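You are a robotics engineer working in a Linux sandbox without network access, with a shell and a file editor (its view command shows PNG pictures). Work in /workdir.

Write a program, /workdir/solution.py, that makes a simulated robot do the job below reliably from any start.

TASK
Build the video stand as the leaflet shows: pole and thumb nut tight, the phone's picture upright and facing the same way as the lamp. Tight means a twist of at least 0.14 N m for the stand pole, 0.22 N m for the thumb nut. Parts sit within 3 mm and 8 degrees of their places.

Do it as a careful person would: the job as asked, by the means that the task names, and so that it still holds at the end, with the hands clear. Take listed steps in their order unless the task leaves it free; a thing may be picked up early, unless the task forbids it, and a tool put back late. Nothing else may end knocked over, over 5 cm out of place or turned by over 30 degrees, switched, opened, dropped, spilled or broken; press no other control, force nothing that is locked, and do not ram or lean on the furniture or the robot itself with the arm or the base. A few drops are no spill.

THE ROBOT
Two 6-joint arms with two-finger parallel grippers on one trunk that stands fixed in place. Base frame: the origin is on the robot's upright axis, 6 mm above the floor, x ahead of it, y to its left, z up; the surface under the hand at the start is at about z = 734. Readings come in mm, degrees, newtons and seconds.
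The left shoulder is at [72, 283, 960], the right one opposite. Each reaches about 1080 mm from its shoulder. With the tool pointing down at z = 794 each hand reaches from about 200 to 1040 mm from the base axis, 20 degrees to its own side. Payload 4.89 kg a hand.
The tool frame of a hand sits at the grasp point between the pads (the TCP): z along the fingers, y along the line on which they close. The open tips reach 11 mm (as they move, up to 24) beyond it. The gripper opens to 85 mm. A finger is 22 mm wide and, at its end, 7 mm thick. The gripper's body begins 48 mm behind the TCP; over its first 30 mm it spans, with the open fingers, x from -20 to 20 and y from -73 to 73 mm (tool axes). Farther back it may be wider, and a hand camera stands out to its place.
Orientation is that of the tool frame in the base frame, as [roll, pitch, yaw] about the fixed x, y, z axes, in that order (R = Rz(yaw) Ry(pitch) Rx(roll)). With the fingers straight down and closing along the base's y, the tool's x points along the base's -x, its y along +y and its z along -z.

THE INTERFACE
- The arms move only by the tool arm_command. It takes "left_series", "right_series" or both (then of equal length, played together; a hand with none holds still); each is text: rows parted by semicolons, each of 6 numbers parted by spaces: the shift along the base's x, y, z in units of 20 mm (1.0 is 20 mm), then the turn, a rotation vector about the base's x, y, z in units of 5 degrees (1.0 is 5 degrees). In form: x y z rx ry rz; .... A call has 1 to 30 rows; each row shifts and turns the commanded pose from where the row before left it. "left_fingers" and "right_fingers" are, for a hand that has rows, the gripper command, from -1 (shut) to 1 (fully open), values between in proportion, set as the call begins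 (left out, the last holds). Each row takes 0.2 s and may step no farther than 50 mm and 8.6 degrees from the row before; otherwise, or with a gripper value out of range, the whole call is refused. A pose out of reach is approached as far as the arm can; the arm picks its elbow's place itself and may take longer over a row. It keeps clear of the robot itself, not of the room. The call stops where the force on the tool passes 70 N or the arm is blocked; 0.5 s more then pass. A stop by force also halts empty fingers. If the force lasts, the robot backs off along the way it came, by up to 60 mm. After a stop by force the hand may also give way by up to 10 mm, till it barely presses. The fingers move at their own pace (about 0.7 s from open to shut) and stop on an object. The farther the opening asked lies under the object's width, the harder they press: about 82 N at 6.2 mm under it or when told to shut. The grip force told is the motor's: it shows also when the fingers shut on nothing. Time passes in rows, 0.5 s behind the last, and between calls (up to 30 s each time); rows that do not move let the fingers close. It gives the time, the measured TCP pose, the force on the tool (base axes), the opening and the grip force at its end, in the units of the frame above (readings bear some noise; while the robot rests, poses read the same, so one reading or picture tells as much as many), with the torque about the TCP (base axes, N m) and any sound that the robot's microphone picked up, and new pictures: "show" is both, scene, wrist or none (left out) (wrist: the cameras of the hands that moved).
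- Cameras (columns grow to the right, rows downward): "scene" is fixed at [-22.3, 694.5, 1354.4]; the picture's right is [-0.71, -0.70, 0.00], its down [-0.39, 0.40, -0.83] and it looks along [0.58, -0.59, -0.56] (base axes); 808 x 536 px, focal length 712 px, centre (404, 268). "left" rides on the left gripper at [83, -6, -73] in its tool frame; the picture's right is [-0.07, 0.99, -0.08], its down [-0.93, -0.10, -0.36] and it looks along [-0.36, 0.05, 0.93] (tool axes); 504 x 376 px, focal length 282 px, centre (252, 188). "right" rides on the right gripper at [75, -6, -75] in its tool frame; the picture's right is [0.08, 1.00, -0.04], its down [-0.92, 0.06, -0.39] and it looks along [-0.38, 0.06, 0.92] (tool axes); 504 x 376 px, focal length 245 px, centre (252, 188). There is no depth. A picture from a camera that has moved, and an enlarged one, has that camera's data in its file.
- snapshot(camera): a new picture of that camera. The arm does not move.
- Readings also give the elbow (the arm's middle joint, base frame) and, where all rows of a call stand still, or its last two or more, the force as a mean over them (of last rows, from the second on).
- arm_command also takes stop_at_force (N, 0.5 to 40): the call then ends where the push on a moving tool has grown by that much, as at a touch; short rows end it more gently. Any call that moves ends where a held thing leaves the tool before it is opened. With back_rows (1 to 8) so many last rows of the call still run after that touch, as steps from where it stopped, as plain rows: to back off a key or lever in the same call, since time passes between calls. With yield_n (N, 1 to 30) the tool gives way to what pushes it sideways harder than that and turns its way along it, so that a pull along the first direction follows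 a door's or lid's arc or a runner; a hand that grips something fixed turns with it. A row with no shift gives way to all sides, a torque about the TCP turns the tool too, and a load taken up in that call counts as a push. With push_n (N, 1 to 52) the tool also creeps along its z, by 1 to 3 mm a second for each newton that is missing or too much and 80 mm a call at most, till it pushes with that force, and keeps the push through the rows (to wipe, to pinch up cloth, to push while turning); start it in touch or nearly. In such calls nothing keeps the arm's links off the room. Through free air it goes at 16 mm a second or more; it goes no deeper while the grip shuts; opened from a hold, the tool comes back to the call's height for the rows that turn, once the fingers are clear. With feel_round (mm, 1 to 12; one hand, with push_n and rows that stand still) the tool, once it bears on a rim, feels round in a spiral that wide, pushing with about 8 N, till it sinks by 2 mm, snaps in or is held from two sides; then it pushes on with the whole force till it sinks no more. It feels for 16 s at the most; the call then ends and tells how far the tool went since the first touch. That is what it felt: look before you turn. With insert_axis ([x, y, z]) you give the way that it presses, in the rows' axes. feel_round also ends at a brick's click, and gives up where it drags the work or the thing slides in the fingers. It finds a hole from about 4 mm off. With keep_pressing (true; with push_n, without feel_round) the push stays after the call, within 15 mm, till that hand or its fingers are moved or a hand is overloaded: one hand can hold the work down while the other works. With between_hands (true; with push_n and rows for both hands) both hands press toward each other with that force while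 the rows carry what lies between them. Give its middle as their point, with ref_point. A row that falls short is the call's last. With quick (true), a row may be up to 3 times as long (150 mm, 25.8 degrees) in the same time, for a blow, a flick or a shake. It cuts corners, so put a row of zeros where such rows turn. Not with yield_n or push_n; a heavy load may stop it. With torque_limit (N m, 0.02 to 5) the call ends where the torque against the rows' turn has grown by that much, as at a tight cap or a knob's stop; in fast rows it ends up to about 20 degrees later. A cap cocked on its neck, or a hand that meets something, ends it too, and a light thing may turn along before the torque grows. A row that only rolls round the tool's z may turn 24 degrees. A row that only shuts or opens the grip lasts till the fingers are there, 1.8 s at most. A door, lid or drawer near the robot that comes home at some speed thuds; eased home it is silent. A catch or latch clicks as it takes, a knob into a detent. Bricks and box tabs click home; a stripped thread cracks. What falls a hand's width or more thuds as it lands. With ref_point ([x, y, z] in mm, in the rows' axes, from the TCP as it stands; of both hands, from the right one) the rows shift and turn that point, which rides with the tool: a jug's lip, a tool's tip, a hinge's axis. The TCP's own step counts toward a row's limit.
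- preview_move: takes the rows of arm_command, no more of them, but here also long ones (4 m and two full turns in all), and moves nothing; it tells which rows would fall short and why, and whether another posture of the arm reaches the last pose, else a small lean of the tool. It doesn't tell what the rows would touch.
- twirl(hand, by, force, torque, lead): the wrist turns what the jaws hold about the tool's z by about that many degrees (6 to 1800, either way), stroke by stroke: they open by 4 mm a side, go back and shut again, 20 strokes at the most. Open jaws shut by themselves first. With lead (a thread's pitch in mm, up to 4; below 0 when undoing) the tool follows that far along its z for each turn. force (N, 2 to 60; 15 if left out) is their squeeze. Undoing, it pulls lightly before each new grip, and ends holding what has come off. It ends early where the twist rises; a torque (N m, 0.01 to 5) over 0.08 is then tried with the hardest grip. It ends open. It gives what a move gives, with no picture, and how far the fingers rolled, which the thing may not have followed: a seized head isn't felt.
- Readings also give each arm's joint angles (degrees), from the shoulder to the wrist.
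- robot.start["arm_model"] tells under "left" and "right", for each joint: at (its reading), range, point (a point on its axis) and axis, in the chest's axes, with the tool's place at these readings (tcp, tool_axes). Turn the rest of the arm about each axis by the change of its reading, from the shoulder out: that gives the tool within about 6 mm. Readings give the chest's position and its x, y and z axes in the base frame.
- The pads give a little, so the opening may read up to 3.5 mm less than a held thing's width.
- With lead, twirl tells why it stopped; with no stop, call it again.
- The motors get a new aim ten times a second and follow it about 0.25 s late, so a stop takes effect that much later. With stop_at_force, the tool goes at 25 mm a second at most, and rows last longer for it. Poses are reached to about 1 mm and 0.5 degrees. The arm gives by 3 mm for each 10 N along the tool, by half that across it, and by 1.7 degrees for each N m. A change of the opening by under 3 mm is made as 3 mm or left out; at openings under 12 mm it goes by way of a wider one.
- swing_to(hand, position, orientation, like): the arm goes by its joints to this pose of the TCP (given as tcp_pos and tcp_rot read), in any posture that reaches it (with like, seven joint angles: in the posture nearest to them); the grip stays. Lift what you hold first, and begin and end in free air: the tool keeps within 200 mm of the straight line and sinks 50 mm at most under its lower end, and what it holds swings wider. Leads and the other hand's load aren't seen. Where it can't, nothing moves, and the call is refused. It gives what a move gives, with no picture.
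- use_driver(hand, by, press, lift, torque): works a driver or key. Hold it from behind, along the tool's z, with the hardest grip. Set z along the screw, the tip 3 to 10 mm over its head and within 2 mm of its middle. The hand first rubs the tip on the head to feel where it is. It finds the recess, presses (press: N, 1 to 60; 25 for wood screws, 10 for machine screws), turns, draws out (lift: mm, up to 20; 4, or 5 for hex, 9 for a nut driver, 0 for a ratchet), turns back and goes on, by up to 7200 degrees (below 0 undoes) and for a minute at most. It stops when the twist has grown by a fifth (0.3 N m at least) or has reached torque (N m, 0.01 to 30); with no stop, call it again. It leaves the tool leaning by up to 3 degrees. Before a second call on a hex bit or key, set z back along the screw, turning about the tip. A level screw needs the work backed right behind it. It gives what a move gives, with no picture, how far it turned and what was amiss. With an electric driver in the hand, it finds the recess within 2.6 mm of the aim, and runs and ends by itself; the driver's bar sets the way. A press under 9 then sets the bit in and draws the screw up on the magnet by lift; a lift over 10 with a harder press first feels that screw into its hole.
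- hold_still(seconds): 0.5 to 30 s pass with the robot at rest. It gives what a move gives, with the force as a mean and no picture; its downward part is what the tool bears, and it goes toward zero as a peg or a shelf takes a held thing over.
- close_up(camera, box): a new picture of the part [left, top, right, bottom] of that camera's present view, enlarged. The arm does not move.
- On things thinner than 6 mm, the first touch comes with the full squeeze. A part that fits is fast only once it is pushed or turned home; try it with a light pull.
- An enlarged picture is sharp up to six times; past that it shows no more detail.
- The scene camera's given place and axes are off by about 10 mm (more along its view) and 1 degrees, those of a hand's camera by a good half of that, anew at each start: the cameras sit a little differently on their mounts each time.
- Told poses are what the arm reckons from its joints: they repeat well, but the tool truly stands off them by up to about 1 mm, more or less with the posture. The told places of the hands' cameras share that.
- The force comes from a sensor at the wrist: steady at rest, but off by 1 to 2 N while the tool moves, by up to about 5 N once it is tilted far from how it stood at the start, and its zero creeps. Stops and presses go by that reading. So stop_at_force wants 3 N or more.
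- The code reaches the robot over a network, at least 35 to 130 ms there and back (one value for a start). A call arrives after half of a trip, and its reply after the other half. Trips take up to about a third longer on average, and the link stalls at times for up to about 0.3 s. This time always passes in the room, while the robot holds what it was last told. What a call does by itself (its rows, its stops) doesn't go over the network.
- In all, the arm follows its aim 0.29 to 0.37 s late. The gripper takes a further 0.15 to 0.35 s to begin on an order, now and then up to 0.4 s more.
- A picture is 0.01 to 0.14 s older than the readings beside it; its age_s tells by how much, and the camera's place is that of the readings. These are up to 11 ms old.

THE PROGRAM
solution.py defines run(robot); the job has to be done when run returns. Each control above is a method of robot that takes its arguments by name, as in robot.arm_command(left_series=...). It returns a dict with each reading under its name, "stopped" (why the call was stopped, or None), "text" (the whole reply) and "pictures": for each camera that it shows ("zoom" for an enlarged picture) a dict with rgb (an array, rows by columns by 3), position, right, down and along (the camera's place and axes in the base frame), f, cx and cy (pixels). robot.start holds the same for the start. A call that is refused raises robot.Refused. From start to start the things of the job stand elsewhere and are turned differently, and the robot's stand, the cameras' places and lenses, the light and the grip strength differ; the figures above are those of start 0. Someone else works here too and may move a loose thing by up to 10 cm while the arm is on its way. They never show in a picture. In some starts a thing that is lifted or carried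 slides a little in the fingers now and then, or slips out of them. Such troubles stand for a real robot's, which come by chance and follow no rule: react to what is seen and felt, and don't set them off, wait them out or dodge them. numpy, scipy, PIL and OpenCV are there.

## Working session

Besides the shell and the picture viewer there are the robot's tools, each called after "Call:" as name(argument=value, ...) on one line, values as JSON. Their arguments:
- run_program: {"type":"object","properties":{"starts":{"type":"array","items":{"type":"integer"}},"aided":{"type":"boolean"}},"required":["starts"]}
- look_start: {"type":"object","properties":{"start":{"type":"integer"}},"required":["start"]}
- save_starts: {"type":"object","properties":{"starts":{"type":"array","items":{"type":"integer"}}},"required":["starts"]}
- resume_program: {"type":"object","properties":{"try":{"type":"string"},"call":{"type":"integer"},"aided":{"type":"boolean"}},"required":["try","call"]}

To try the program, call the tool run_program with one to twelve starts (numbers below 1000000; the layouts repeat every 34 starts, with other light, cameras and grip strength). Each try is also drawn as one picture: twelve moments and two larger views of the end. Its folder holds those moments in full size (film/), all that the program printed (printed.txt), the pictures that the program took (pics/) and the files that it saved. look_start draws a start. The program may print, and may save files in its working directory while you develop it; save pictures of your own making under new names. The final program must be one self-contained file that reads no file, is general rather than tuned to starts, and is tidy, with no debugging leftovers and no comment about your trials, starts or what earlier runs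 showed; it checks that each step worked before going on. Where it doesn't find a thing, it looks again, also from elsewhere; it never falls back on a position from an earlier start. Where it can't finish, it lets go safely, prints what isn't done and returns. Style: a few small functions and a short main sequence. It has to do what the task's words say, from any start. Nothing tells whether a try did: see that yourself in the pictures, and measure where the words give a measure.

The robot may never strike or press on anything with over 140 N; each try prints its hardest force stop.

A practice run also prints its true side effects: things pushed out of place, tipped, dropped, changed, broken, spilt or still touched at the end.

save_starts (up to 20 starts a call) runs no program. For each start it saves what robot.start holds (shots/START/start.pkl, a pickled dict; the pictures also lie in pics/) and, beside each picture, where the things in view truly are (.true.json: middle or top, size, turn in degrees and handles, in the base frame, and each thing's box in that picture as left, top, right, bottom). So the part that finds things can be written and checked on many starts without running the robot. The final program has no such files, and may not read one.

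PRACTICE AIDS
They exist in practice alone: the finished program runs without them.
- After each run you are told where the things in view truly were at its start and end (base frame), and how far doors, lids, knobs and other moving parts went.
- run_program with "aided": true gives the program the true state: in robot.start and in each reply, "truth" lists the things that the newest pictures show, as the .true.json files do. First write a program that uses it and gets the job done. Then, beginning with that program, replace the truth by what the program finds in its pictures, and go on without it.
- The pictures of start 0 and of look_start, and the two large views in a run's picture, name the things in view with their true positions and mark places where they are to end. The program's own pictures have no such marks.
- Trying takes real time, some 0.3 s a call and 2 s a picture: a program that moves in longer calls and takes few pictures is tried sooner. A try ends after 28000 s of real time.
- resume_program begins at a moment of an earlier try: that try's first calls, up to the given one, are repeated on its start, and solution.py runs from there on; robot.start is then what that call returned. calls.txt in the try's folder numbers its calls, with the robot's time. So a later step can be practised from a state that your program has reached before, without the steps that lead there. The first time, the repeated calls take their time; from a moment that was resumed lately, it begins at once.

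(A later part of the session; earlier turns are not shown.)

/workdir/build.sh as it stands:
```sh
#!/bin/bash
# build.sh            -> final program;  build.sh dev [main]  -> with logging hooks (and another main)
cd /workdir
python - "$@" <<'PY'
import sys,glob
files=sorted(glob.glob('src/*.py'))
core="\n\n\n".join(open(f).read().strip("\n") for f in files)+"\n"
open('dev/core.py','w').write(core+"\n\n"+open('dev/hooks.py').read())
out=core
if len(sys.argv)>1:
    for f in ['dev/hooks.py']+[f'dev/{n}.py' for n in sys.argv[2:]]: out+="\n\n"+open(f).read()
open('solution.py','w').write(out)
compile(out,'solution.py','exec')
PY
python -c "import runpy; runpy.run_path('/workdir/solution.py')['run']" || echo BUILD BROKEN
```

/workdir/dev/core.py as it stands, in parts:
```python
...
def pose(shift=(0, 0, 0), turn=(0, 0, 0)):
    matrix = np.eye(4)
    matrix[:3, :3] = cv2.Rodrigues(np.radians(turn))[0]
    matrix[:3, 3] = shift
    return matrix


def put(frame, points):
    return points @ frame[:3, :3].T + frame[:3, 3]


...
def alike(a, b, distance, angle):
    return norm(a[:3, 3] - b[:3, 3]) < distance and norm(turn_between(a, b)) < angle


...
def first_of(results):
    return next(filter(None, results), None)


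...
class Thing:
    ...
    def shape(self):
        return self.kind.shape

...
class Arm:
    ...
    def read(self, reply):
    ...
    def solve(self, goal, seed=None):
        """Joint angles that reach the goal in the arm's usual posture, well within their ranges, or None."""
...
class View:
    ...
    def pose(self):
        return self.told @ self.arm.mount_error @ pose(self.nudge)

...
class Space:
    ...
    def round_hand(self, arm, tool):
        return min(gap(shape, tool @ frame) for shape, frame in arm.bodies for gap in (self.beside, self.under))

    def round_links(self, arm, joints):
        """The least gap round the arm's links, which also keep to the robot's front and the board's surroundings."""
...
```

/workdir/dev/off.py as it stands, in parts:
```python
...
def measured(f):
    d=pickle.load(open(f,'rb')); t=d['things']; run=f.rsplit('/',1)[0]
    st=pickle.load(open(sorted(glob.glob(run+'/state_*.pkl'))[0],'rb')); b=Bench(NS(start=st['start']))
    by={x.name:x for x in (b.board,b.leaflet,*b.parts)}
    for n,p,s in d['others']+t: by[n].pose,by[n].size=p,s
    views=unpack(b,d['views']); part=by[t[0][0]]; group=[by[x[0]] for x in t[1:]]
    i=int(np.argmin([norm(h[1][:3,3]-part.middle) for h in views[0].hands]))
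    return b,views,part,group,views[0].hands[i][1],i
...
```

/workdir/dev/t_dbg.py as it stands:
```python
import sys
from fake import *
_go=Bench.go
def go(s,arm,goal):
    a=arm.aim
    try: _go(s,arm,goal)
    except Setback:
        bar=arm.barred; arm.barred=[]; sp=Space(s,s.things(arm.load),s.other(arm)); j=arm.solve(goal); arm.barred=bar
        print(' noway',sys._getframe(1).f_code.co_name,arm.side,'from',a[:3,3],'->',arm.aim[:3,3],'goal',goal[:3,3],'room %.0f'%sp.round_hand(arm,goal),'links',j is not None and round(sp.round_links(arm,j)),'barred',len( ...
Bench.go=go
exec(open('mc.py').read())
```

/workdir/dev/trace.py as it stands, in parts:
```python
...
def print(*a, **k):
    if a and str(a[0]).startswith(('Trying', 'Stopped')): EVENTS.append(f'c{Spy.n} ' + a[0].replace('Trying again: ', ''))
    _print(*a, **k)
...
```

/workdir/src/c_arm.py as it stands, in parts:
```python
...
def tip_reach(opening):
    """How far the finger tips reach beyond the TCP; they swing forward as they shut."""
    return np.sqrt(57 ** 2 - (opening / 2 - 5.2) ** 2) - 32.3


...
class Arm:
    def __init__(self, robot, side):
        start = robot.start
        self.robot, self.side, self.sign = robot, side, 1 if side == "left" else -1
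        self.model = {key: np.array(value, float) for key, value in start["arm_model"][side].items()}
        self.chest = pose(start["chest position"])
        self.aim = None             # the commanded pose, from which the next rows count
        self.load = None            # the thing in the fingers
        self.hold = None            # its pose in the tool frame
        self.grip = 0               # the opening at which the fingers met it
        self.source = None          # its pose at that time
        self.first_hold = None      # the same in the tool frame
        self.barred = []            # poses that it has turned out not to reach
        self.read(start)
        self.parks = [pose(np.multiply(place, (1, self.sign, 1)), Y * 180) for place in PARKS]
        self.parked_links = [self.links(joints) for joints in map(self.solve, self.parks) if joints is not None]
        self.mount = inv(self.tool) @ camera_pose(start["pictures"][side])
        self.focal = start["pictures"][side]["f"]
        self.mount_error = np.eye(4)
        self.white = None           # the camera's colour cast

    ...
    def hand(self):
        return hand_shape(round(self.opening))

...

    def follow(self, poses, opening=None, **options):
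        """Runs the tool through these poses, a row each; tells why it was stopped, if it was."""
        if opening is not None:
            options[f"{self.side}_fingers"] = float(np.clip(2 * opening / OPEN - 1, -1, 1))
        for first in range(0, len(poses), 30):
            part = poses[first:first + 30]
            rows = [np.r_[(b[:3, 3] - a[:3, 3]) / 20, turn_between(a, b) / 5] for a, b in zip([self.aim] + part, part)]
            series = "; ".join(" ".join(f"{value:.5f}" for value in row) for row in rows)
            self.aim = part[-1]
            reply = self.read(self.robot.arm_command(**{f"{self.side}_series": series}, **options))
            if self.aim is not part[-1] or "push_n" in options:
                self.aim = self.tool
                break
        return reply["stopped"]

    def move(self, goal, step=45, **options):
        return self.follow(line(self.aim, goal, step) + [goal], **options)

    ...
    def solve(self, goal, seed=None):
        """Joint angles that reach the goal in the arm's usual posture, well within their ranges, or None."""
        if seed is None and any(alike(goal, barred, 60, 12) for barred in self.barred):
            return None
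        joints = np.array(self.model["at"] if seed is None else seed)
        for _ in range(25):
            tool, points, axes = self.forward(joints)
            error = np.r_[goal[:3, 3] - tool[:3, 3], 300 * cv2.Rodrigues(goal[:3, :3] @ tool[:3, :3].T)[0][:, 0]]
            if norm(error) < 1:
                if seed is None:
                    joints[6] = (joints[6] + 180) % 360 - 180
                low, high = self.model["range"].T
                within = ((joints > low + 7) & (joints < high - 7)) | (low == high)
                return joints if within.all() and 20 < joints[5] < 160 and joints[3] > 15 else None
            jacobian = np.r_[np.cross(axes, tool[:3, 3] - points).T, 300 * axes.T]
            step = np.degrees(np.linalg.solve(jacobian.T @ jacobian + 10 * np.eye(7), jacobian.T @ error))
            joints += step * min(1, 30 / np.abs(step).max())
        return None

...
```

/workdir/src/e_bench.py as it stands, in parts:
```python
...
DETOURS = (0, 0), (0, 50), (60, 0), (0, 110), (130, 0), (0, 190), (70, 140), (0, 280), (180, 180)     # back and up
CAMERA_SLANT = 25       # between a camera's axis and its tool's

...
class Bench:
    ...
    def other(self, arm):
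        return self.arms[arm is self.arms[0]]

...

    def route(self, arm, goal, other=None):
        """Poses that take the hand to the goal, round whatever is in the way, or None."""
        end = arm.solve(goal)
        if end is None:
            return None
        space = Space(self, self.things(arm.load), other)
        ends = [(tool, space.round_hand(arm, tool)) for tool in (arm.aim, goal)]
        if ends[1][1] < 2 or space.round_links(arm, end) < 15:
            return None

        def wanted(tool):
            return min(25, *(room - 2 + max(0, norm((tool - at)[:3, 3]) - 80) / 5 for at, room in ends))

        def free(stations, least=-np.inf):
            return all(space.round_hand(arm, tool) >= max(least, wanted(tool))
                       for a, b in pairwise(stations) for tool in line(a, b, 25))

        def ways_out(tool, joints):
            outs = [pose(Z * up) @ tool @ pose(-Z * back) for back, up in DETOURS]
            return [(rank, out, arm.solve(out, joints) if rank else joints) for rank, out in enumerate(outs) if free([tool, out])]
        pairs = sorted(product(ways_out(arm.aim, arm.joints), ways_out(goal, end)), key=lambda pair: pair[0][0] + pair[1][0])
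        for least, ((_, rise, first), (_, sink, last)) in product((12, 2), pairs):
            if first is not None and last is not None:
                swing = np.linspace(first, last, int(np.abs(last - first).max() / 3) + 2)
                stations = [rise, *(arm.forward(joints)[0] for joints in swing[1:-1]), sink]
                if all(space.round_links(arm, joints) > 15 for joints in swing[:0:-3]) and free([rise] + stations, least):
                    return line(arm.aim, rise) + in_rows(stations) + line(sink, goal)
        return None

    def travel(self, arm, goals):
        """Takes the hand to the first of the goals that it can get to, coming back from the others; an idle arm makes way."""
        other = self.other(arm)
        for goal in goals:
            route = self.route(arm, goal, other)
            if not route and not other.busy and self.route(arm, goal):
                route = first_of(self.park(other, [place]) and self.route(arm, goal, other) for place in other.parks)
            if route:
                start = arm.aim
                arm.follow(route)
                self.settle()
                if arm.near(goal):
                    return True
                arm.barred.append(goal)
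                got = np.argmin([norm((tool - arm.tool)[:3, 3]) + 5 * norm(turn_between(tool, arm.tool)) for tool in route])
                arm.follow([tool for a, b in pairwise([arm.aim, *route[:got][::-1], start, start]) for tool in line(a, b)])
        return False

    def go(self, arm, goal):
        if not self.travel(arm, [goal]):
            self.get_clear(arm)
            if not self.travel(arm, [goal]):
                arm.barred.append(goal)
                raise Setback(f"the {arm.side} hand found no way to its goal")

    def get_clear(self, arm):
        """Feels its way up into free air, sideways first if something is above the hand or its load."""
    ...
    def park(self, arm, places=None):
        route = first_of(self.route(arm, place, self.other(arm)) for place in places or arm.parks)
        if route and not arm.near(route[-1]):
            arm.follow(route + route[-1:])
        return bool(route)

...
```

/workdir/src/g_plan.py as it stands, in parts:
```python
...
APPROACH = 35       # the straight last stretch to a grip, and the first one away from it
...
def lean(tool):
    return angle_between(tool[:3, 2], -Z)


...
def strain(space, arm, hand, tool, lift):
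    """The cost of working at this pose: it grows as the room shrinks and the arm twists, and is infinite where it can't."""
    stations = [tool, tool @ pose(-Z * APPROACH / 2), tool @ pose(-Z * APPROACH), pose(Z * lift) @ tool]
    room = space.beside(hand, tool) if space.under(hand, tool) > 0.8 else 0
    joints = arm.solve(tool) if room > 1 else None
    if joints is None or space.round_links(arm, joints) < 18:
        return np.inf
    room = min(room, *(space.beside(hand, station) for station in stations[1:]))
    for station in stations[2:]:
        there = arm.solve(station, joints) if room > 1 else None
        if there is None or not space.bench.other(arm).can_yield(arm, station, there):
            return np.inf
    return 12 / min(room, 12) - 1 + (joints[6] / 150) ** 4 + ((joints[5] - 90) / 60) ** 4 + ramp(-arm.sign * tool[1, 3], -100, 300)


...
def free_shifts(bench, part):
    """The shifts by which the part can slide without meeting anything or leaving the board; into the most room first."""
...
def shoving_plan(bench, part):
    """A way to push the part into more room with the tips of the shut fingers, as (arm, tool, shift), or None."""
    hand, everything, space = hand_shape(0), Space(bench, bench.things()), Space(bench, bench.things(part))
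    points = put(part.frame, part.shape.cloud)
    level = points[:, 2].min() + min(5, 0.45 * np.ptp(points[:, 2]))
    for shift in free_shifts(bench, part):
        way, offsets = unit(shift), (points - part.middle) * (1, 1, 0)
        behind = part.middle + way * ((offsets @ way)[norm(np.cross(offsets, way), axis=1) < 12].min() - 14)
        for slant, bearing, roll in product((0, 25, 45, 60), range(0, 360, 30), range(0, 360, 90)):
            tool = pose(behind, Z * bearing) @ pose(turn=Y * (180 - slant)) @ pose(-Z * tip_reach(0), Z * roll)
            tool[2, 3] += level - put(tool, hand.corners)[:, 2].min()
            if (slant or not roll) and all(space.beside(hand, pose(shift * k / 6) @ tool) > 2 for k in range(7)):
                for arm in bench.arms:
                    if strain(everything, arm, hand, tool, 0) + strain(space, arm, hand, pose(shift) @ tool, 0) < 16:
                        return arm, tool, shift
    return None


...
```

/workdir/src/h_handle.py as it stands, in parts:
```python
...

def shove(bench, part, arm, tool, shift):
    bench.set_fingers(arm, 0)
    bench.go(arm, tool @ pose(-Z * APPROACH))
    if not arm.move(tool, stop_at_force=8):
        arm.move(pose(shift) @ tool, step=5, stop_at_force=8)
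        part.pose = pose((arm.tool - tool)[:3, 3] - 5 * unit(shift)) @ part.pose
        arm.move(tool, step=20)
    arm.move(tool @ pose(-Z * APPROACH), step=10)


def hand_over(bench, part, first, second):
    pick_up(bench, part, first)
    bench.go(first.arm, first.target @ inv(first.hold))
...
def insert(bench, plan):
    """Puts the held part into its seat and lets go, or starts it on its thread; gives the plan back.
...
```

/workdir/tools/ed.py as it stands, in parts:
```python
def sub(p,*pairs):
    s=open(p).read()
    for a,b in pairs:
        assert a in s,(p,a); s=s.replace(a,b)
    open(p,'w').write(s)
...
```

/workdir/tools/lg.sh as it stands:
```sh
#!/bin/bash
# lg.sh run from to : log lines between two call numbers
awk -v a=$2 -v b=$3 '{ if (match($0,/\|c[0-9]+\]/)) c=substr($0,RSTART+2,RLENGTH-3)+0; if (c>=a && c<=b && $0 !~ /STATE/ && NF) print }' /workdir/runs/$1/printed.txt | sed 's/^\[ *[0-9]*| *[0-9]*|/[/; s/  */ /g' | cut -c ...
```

```bash
cd /workdir && python - <<'EOF'
import sys; sys.path.insert(0,'tools')
from ed import *
sub('src/g_plan.py',('''    points = put(part.frame, part.shape.cloud)
    level =''','''    points, tips = put(part.frame, part.shape.cloud), hand.corners[hand.corners[:, 2] > 0]
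    level ='''),('put(tool, hand.corners)[:, 2].min()','put(tool, tips)[:, 2].min()'))
sub('src/h_handle.py',('''def shove(bench, part, arm, tool, shift):
''','''def shove(bench, part, arm, tool, shift):
    bench.park(bench.other(arm))
'''),('''    arm.move(tool @ pose(-Z * APPROACH), step=10)


def hand_over''','''    arm.move(tool @ pose(-Z * APPROACH), step=10)
    arm.barred.append(tool)


def hand_over'''))
sub('src/c_arm.py',('# poses that it has turned out not to reach','# poses that are not to be tried again'))
sub('src/e_bench.py',('def route(self, arm, goal, other=None):','def route(self, arm, goal, other=None, margin=MARGIN):'),
('return min(25, *(room - 2','return min(margin, *(room - 2'),
('def travel(self, arm, goals):','def travel(self, arm, goals, margin=MARGIN):'),
('''            route = self.route(arm, goal, other)
            if not route and not other.busy and self.route(arm, goal):
                route = first_of(self.park(other, [place]) and self.route(arm, goal, other) for place in other.parks)''',
'''            route = self.route(arm, goal, other, margin)
            if not route and not other.busy and self.route(arm, goal, None, margin):
                route = first_of(self.park(other, [place]) and self.route(arm, goal, other, margin) for place in other.parks)'''),
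('''        if not self.travel(arm, [goal]):
            self.get_clear(arm)
            if not self.travel(arm, [goal]):''','''        if not (self.travel(arm, [goal]) or self.travel(arm, [goal], MARGIN / 3)):
            self.get_clear(arm)
            if not self.travel(arm, [goal], MARGIN / 3):'''),
('''CAMERA_SLANT = 25 ''','''MARGIN = 25             # the room that a hand keeps on its way, where it can
CAMERA_SLANT = 25 '''))
EOF
./build.sh dev trace main_x; cd dev; cat > t_shove.py <<'EOF'
from off import *
b,views,part,group,T,i=measured(sorted(glob.glob('/workdir/runs/036_start13/fit_05*_locate_bar.pkl'))[-1])
for p in b.parts[:4]: p.fitted=True
p=b.parts[4]; t=time.time(); print(p.middle,[s[:2].round().tolist() for s in free_shifts(b,p)])
for k in range(3):
    arm,tool,shift=shoving_plan(b,p); print(arm.side,lean(tool),put(tool,Z*tip_reach(0)),shift,time.time()-t); arm.barred.append(tool)
EOF
python t_shove.py; timeout 400 python t_dbg.py 1077 1055 1074 2>&1 | cut -c1-200 | head -12
```

```text
[614.1 -59.5 763.9] [[5.0, -30.0], [-5.0, -30.0], [15.0, -26.0], [23.0, -19.0], [-15.0, -26.0], [-30.0, -52.0], [28.0, -10.0], [-46.0, -39.0], [30.0, 0.0], [-10.0, -59.0], [28.0, 10.0], [23.0, 19.0], [-23.0, -19.0], [10.0, -59.0], [30.0, -52.0], [15.0, 26.0], [-28.0, -10.0], [30.0, 52.0], [-69.0, -58.0], [-45.0, -78.0]]
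right 45.000000000114596 [620.3 -24.8 765.7] [ -5.2 -29.5   0. ] 1.1056780815124512
right 45.000000000114596 [620.3 -24.8 765.7] [ -5.2 -29.5   0. ] 1.819577932357788
left 25.00000000024577 [631.4 -29.7 762.3] [-15. -26.   0.] 4.164541244506836
 noway grasp left from [383.5 203.5 893.9] -> [358.5 246.8 993.9] goal [368.  175.5 804.1] room 2 links 85 barred 2 j [ -11.  -23.    0.  131.   96.   68. -118.] [ 19.   9.   0. 140. 148.  90. -73.] o
 noway grasp left from [383.5 203.5 893.9] -> [358.5 246.8 993.9] goal [368.  175.5 804.1] room 2 links 85 barred 3 j [ -11.  -23.    0.  131.   96.   68. -118.] [ 19.   9.   0. 140. 148.  90. 107.] o
 noway grasp right from [ 330. -340. 1180.] -> [ 330. -340. 1280.] goal [368.  175.5 804.1] room 2 links 64 barred 1 j [-12. -28.   0.  89.  62.  90. -12.] [ 51.  37.   0.  93. 130.  90. 142.] other [
 noway grasp right from [ 330. -340. 1280.] -> [ 330. -340. 1380.] goal [368.  175.5 804.1] room 2 links 64 barred 2 j [-12. -20.   0.  68.  48.  90. -12.] [ 51.  37.   0.  93. 130.  90. -38.] other [
 noway grasp left from [292.8 171.2 893.9] -> [292.8 171.2 993.9] goal [368.  224.7 804.1] room 22 links 95 barred 5 j [ 38. -25.   0. 139. 130. 110.  50.] [ 11.   5.   0. 144. 149.  90. -80.] other [
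 noway grasp left from [292.8 171.2 893.9] -> [292.8 171.2 993.9] goal [368.  224.7 804.1] room 22 links 95 barred 6 j [ 38. -25.   0. 139. 130. 110.  50.] [ 11.   5.   0. 144. 149.  90. 100.] other [
 noway grasp right from [ 330. -340. 1180.] -> [ 330. -340. 1280.] goal [368.  224.7 804.1] room 22 links 54 barred 4 j [-12. -28.   0.  89.  62.  90. -12.] [ 54.  42.   0.  84. 126.  90. 145.] other 
 noway grasp right from [ 330. -340. 1280.] -> [ 330. -340. 1380.] goal [368.  224.7 804.1] room 22 links 54 barred 5 j [-12. -20.   0.  68.  48.  90. -12.] [ 54.  42.   0.  84. 126.  90. -35.] other 
1077 18 demo phone (-90, 0) [-108.  -71.] foot 135 FAIL SHOVE RELAY l11.6 0/45 !the left noway RELAY l12.0 0/45 !the left noway RELAY r14.4 0/45 !the right noway r7.5  34s
 noway shove left from [ 330.  340. 1180.] -> [ 330.  340. 1280.] goal [ 673.6 -149.3  792. ] room 12 links 30 barred 1 j [-12. -28.   0.  89.  62.  90. -12.] [ 45.  72.   0.  33.  91. 133.  21.] othe
1055 11 demo phone (-90, 0) [ 74. -55.] foot 110  SHOVE !the left noway SHOVE RELAY r2.5 0/45 l1.6 45/15 22s  22s
 noway shove left from [ 330.  340. 1180.] -> [ 330.  340. 1280.] goal [398.2 -60.5 802.7] room 26 links 6 barred 1 j [-12. -28.   0.  89.  62.  90. -12.] [ 56.  39.   0. 121. 189. 126.  46.] other [ 
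```

```bash
cd /workdir/dev && python - <<'EOF'
s=open('t_dbg.py').read()
s=s.replace("'other',s.other(arm).tool[:3,3]); raise","""'other',s.other(arm).tool[:3,3])
        print('   open',arm.opening,'lean %.0f'%lean(goal),'up',[round(sp.round_hand(arm,pose(Z*u)@goal)) for u in range(0,200,15)],'back',[round(sp.round_hand(arm,goal@pose(-Z*u))) for u in range(0,140,15)],'solv',[arm.solve(pose(Z*u)@goal,j) is not None and round(sp.round_links(arm,arm.solve(pose(Z*u)@goal,j))) for u in (50,110,190)]); raise""")
open('t_dbg.py','w').write(s)
EOF
timeout 400 python t_dbg.py 1077 1055 1074 2>&1 | grep -v "^ noway" | cut -c1-250 | sed -n '1p;5p;9,14p'
```

```text
   open 72 lean 0 up [2, 2, 2, 2, 4, 6, 11, 15, 27, 27, 31, 99, 99, 99] back [2, 2, 2, 2, 4, 6, 11, 15, 27, 27] solv [117, 118, 118]
   open 72 lean 0 up [22, 23, 25, 27, 29, 31, 34, 36, 36, 36, 99, 99, 99, 99] back [22, 23, 25, 27, 29, 31, 34, 36, 36, 36] solv [115, 115, 115]
1077 18 demo phone (-90, 0) [-108.  -71.] foot 135 FAIL SHOVE RELAY l11.6 0/45 !the left noway RELAY l12.0 0/45 !the left noway RELAY r14.4 0/45 !the right noway r7.5  40s
   open 0 lean 45 up [12, 23, 16, 17, 21, 21, 21, 22, 19, 19, 23, 32, 99, 99] back [12, 20, 27, 35, 60, 68, 76, 99, 99, 99] solv [30, 30, False]
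1055 11 demo phone (-90, 0) [ 74. -55.] foot 110  SHOVE !the left noway SHOVE RELAY r2.5 0/45 l1.6 45/15 20s  20s
   open 0 lean 45 up [26, 32, 25, 23, 28, 28, 28, 31, 31, 31, 38, 99, 99, 99] back [26, 35, 36, 69, 80, 91, 99, 99, 99, 99] solv [6, 6, 32]
1074 13 amber diffuser (90, 0) [ 11. -81.] foot 109  SHOVE !the left noway SHOVE SHOVE RELAY l2.0 0/45 r5.2 45/0 10s  10s
```

```bash
cd /workdir && python - <<'EOF'
import sys; sys.path.insert(0,'tools')
from ed import *
sub('src/c_arm.py',('''        if seed is None and any(alike(goal, barred, 60, 12) for barred in self.barred):
            return None
''',''),('''    def follow(self, poses''','''    def avoids(self, goal):
        return any(alike(goal, barred, 45, 12) for barred in self.barred)

    def follow(self, poses'''))
sub('src/e_bench.py',('''        if end is None:
''','''        if end is None or arm.avoids(goal):
'''),('ends[1][1] < 2 or','ends[1][1] < 1 or'))
sub('src/g_plan.py',('''if room > 1 else None
        if there is None''','''if room > 1 and not arm.avoids(station) else None
        if there is None'''))
sub('src/h_handle.py',('''    arm.barred.append(tool)
''','''    arm.barred.append(arm.aim)
'''))
EOF
./build.sh dev trace main_x; grep -n "solve(" src/*.py | cut -c1-150; timeout 300 dev/par.sh mc.py 1077 1047 | cut -c1-200
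```

```text
src/c_arm.py:146:    def solve(self, goal, seed=None):
src/c_arm.py:159:            step = np.degrees(np.linalg.solve(jacobian.T @ jacobian + 10 * np.eye(7), jacobian.T @ error))
src/d_vision.py:233:        step = np.linalg.solve(weighted @ jacobian + stiffness, weighted @ offsets + pull)
src/e_bench.py:83:        end = arm.solve(goal)
src/e_bench.py:100:            return [(rank, out, arm.solve(out, joints) if rank else joints) for rank, out in enumerate(outs) if free([tool, out])]
src/g_plan.py:47:    joints = arm.solve(tool) if room > 1 else None
src/g_plan.py:52:        there = arm.solve(station, joints) if room > 1 and not arm.avoids(station) else None
1077 18 demo phone (-90, 0) [-108.  -71.] foot 135  SHOVE RELAY l11.6 0/45 r1.8 45/15 5/15
1047 3 microphone's riser (90, 0) [63. 23.] foot 88  r0.2 0/0(older) DOWN SHOVE r2.0 15/15 DOWN r8.1 45/45 11s  11s
```

Call:
resume_program(try="035_start13", call=417, aided=true)

```text
start 13: the program ran to its end; ended at 1925 s after 614 calls; force stops 0; side effects: vr holder on the floor; picture: runs/037_start13/film.png
truly, at the start (base frame, mm): stand foot middle [557.0, -3.0, 767.0], turned -72.0 degrees; cross bar middle [432.0, -3.0, 760.0], turned 84.0 degrees; riser middle [655.0, -40.0, 773.0], turned 52.0 degrees; riser middle [565.0, -92.0, 773.0], turned 116.0 degrees; phone cradle middle [554.0, 124.0, 769.0], turned 43.0 degrees; demo phone middle [625.0, -215.0, 785.0], turned 92.0 degrees; video lamp middle [408.0, 237.0, 783.0], turned -45.0 degrees; amber diffuser middle [428.0, -160.0, 781.0], turned -88.0 degrees; lamp battery middle [618.0, -118.0, 782.0], turned -92.0 degrees; microphone holder middle [352.0, -67.0, 759.0], turned 104.0 degrees; microphone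 middle [596.0, -340.0, 774.0], turned -170.0 degrees; windscreen middle [712.0, -106.0, 760.0]; stand pole middle [708.0, 190.0, 755.0], turned 66.0 degrees; thumb nut middle [418.0, 162.0, 762.0], turned -60.0 degrees; beige work board middle [526.0, 5.0, 755.0], turned -88.0 degrees; video stand leaflet middle [856.0, 15.0, 875.0], turned -86.0 degrees
truly, at the end (base frame, mm): stand foot middle [558.0, -4.0, 767.0], turned -71.0 degrees; cross bar middle [549.0, 14.0, 834.0], turned -153.0 degrees; riser middle [468.0, -50.0, 848.0], turned -63.0 degrees; riser middle [648.0, 41.0, 848.0], turned 117.0 degrees; phone cradle middle [537.0, 37.0, 844.0], turned 27.0 degrees; demo phone middle [626.0, -215.0, 785.0], turned 92.0 degrees; video lamp middle [408.0, 237.0, 783.0], turned -46.0 degrees; amber diffuser middle [429.0, -161.0, 781.0], turned -88.0 degrees; lamp battery middle [509.0, -91.0, 782.0], turned 130.0 degrees; microphone holder middle [319.0, 542.0, 16.0], turned 111.0 degrees; microphone middle [596.0, -340.0, 774.0], turned -170.0 degrees; windscreen middle [712.0, -106.0, 760.0]; stand pole middle [558.0, -4.0, 810.0], turned 64.0 degrees; thumb nut middle [558.0, -3.0, 847.0], turned -16.0 degrees
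c987] sweep [150 250  50]
Stopped: the microphone holder is nowhere to be seen. Not fitted: microphone holder, video lamp, microphone, amber diffuser, lamp battery, windscreen, demo phone
------------------------------------------------------------------------------------------------------------------------------------------------------------------------------------------------------------------------------------------------------------------------------------------------------------------------------------------------------------------------------------------------------------------------------------------------------------------------------------------------------------------------------------------------------------------------------------------------------------------------------------------------------------------------------------------------------------------------------------------------------------------------------------------------------------------------------------------------------------------------------------------------------------------------------------------------------------------------------------------------------------------------------------------------------------------------------------------------------------------------------------------------------------------------------------------------------------------------------------------------------------------------------------------------------------------------------------------------------------------------------------------------------------------------------------------------------------------------------------------------------------------------------------------------------------------------------------------------------------------------------------------------------------------------------------------------------------------------------------------------------------------------------------------------------------------------------------------------------------------------
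[  988|  91|c1031] VERDICT BAD ['microphone holder?', 'video lamp', 'microphone?', 'amber diffuser', 'lamp battery', 'windscreen', 'demo phone', 'video lamp yaw', 'demo phone yaw'] |  lamp 326.9/0 fuser 390.4/7 ttery 347.8/0 creen 263.8/0 phone 282.5/0 yaw 107 yaw -115 turns [-71.0, 64.0, -16.0] were []
EVENTS c543 shove c571 the lamp's riser slipped out of the fingers. c631 shove c808 the microphone holder slipped out of the fingers. c1027 Stopped: the microphone holder is nowhere to be seen. Not fitted:
```

```bash
cd /workdir; tools/lg.sh 037_start13 540 830 200 | grep -v -E "fit (worth|sits|locate|measure)" | cut -c1-175; grep -h -B3 "left the tool" runs/0[23]*/printed.txt | grep -E "held|left the" | sed 's/^\[ *[0-9]*| *[0-9]*|/[/; s/  */ /g; s/ F \[.*open/ open/; s/; the comm.*//' | cut -c1-110
```

```text
[c543] sight lamp's riser 2 views [ 0.2 0.4 -0.2 0. 0. ]
[c543] shove lamp's riser left lean 25 [ -5.2 -29.5 0. ] [ 0.2 0.4 -0.2 0. 0. ]
[c553] err lamp's riser [ 6.5 -2.5 -0. 0. 0. ] tilt 90.0 [754.0, 773.0]
[c560] sight lamp's riser 2 views [ 0.6 -0.4 -0.1 0. -0. ]
[c560] grasp lamp's riser right cost 4.9 w 19.2 lean 15/15 err [ 0.6 -0.4 -0.1 0. -0. ]
[c564] fit grasp lamp's riser 0.72 moved [ 0.6 0.8 -0.8] [0. 0. 0.1]
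[c569] held d [ 0. 0. -0.3] F [0.3, 0.9, 1.2] M [-0.16, 0.04, 0.0] open 19.2 44.9
[c570] set_down lamp's riser [428.6 51.1 763.4] tilt 90
[c571] < arm_command [] stopped in row 4 (right hand): the held thing left the tool; the commanded pose is now the measured one
Trying again: the lamp's riser slipped out of the fingers.
[c585] sight lamp's riser 2 views LOST
[c585] sweep [ 25 125 -75]
[c631] sight lamp's riser 2 views [-0.1 -0.3 -0. 0. 0. ]
[c631] shove lamp's riser right lean 25 [ -5.2 -29.5 0. ] [-0.1 -0.3 -0. 0. 0. ]
[c639] err lamp's riser [ 7.1 -0.9 0.1 0. 0. ] tilt 90.0 [754.0, 773.0]
[c647] sight lamp's riser 2 views [ 0.5 0.5 -0.1 0. 0. ]
[c647] grasp lamp's riser right cost 11.8 w 19.2 lean 15/15 err [ 0.5 0.5 -0.1 0. 0. ]
[c651] fit grasp lamp's riser 0.71 moved [ 0.7 0.5 -0.8] [0. 0. 0.2]
[c657] held d [-0.5 0.4 -0.1] F [0.0, 0.6, 0.7] M [-0.12, 0.0, 0.01] open 19.2 34.7
[c658] set_down lamp's riser [428.7 51.2 763.4] tilt 90
[c667] lowered 0.9 d [0. 0.3 0.8] F [-0.4, 0.3, 1.0] M [-0.05, -0.14, 0.0] open 19.2 34.5
[c676] sight lamp's riser 2 views [ 0.8 -0.9 -0.1 0. 0. ]
[c676] grasp lamp's riser left cost 1.0 w 19.2 lean 0/0 err [ 0.8 -0.9 -0.1 0. 0. ]
[c680] fit grasp lamp's riser 0.54 moved [ 0.6 -0.4 -0.8] [-0. -0. 0.2]
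[c684] held d [-0.1 0.8 0.1] F [-0.1, -0.2, 0.2] M [0.04, -0.03, 0.03] open 19.2 33.7
[c685] set_down lamp's riser [489.9 137.9 763.3] tilt 90
[c696] lowered 2.8 d [ 0.3 -0.2 2.7] F [0.3, 0.1, 0.0] M [-0.08, 0.03, 0.04] open 19.2 34.1
[c705] sight lamp's riser 2 views [ 1.4 -1. -0.9 0. 0. ]
[c706] grasp lamp's riser left cost 8.5 w 19.2 lean 45/45 err [ 1.4 -1. -0.9 0. 0. ]
[c710] fit grasp lamp's riser 0.58 moved [-0.1 0.5 0. ] [-0. 0. 0.2]
[c716] held d [-0.1 0.1 0.1] F [-1.2, 1.4, -2.5] M [-0.34, 0.09, 0.17] open 19.2 44.3
[c728] lowered -0.1 d [ 0.3 0.2 -0.2] F [-0.7, 0.7, -0.4] M [-0.2, -0.16, 0.07] open 19.2 44.7
The lamp's riser is in its place.
[c732] ===== microphone's riser
[c739] sight microphone's riser 2 views [ 1. -1.3 0.4 -0.5 0. ]
[c740] grasp microphone's riser left cost 1.1 w 19.2 lean 0/0 err [ 1. -1.3 0.4 -0.5 0. ]
[c744] fit grasp microphone's riser 0.62 moved [-0.1 0.1 -0.3] [-0. -0. 0.2]
[c747] held d [ 0. -0.1 0.2] F [0.0, -0.1, 0.0] M [0.02, 0.03, 0.03] open 19.2 34.4
[c758] lowered -0.1 d [ 0.3 0. -0.1] F [0.4, 0.3, 0.2] M [-0.05, 0.03, 0.03] open 19.2 34.6
The microphone's riser is in its place.
[c762] ===== phone cradle
[c769] sight phone cradle 2 views [ 1.2 -0.4 0.7 -0.4 0. ]
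[c770] grasp phone cradle left cost 2.4 w 16.4 lean 0/0 err [ 1.2 -0.4 0.7 -0.4 0. ]
[c774] fit grasp phone cradle 0.62 moved [-0.2 -0.3 0.2] [-0. 0. 0.]
[c777] held d [-0.4 -0. -0.8] F [0.4, 0.0, -0.4] M [-0.03, 0.05, 0.04] open 16.3 29.8
[c787] lowered -0.1 d [-0.2 0. -0. ] F [0.2, -0.2, 0.4] M [-0.02, 0.04, 0.04] open 16.3 29.6
The phone cradle is in its place.
[c791] ===== microphone holder
[c797] sight microphone holder 2 views [0.2 0.1 0.5 3.2 0. ]
[c798] grasp microphone holder right cost 1.3 w 26.9 lean 0/0 err [0.2 0.1 0.5 3.2 0. ]
[c802] fit grasp microphone holder 0.59 moved [-0.1 0.1 0.3] [ 0. -0. 0.6]
[c806] held d [ 0. 0.4 -0.2] F [-0.5, 0.0, 1.2] M [0.0, -0.09, -0.01] open 25.9 43.6
[c808] < arm_command [] stopped in row 5 (right hand): the held thing left the tool; the commanded pose is now the measured one
Trying again: the microphone holder slipped out of the fingers.
[c809] < arm_command ['left_fingers'] heard: thud, thud, thud, thud
[c823] sight microphone holder 2 views LOST
[c823] sweep [ 25 125 -75]
[c105] held d [-0.9 -0.5 2.4] open 25.0 30.1
[c107] < arm_command [] stopped in row 5 (left hand): the held thing left the tool
[c201] held d [-0.2 0.2 0.6] open 31.6 79.5
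[c202] < arm_command ['stop_at_force'] stopped in row 5 (left hand): the held thing left the tool
[c641] held d [-0.1 -0.1 0.5] open 8.0 23.2
[c643] < arm_command [] stopped in row 5 (right hand): the held thing left the tool
[c323] held d [-0.1 -0.2 -0.4] open 30.0 54.7
[c325] < arm_command [] stopped in row 5 (left hand): the held thing left the tool
[c192] held d [-0.2 -0.2 0.3] open 31.2 60.9
[c193] < arm_command ['stop_at_force'] stopped in row 7 (left hand): the held thing left the tool
[c607] held d [ 0.6 -0.1 0.6] open 34.8 67.8
[c609] < arm_command [] heard: thud | stopped in row 13 (right hand): the held thing left the tool
[c480] held d [-0.5 -0.1 -0.1] open 67.2 44.2
[c482] < arm_command [] stopped in row 8 (left hand): the held thing left the tool
[c408] held d [-0.9 0. 0.1] open 19.2 34.3
[c410] < arm_command [] stopped in row 6 (right hand): the held thing left the tool
[c194] held d [-0.1 -0.4 -0.8] open 30.0 87.9
[c195] < arm_command ['stop_at_force'] stopped in row 5 (left hand): the held thing left the tool
[c569] held d [ 0. 0. -0.3] open 19.2 44.9
[c571] < arm_command [] stopped in row 4 (right hand): the held thing left the tool
[c806] held d [ 0. 0.4 -0.2] open 25.9 43.6
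[c808] < arm_command [] stopped in row 5 (right hand): the held thing left the tool
```

```bash
cd /workdir
./build.sh dev trace
```

```text
(no output)
```

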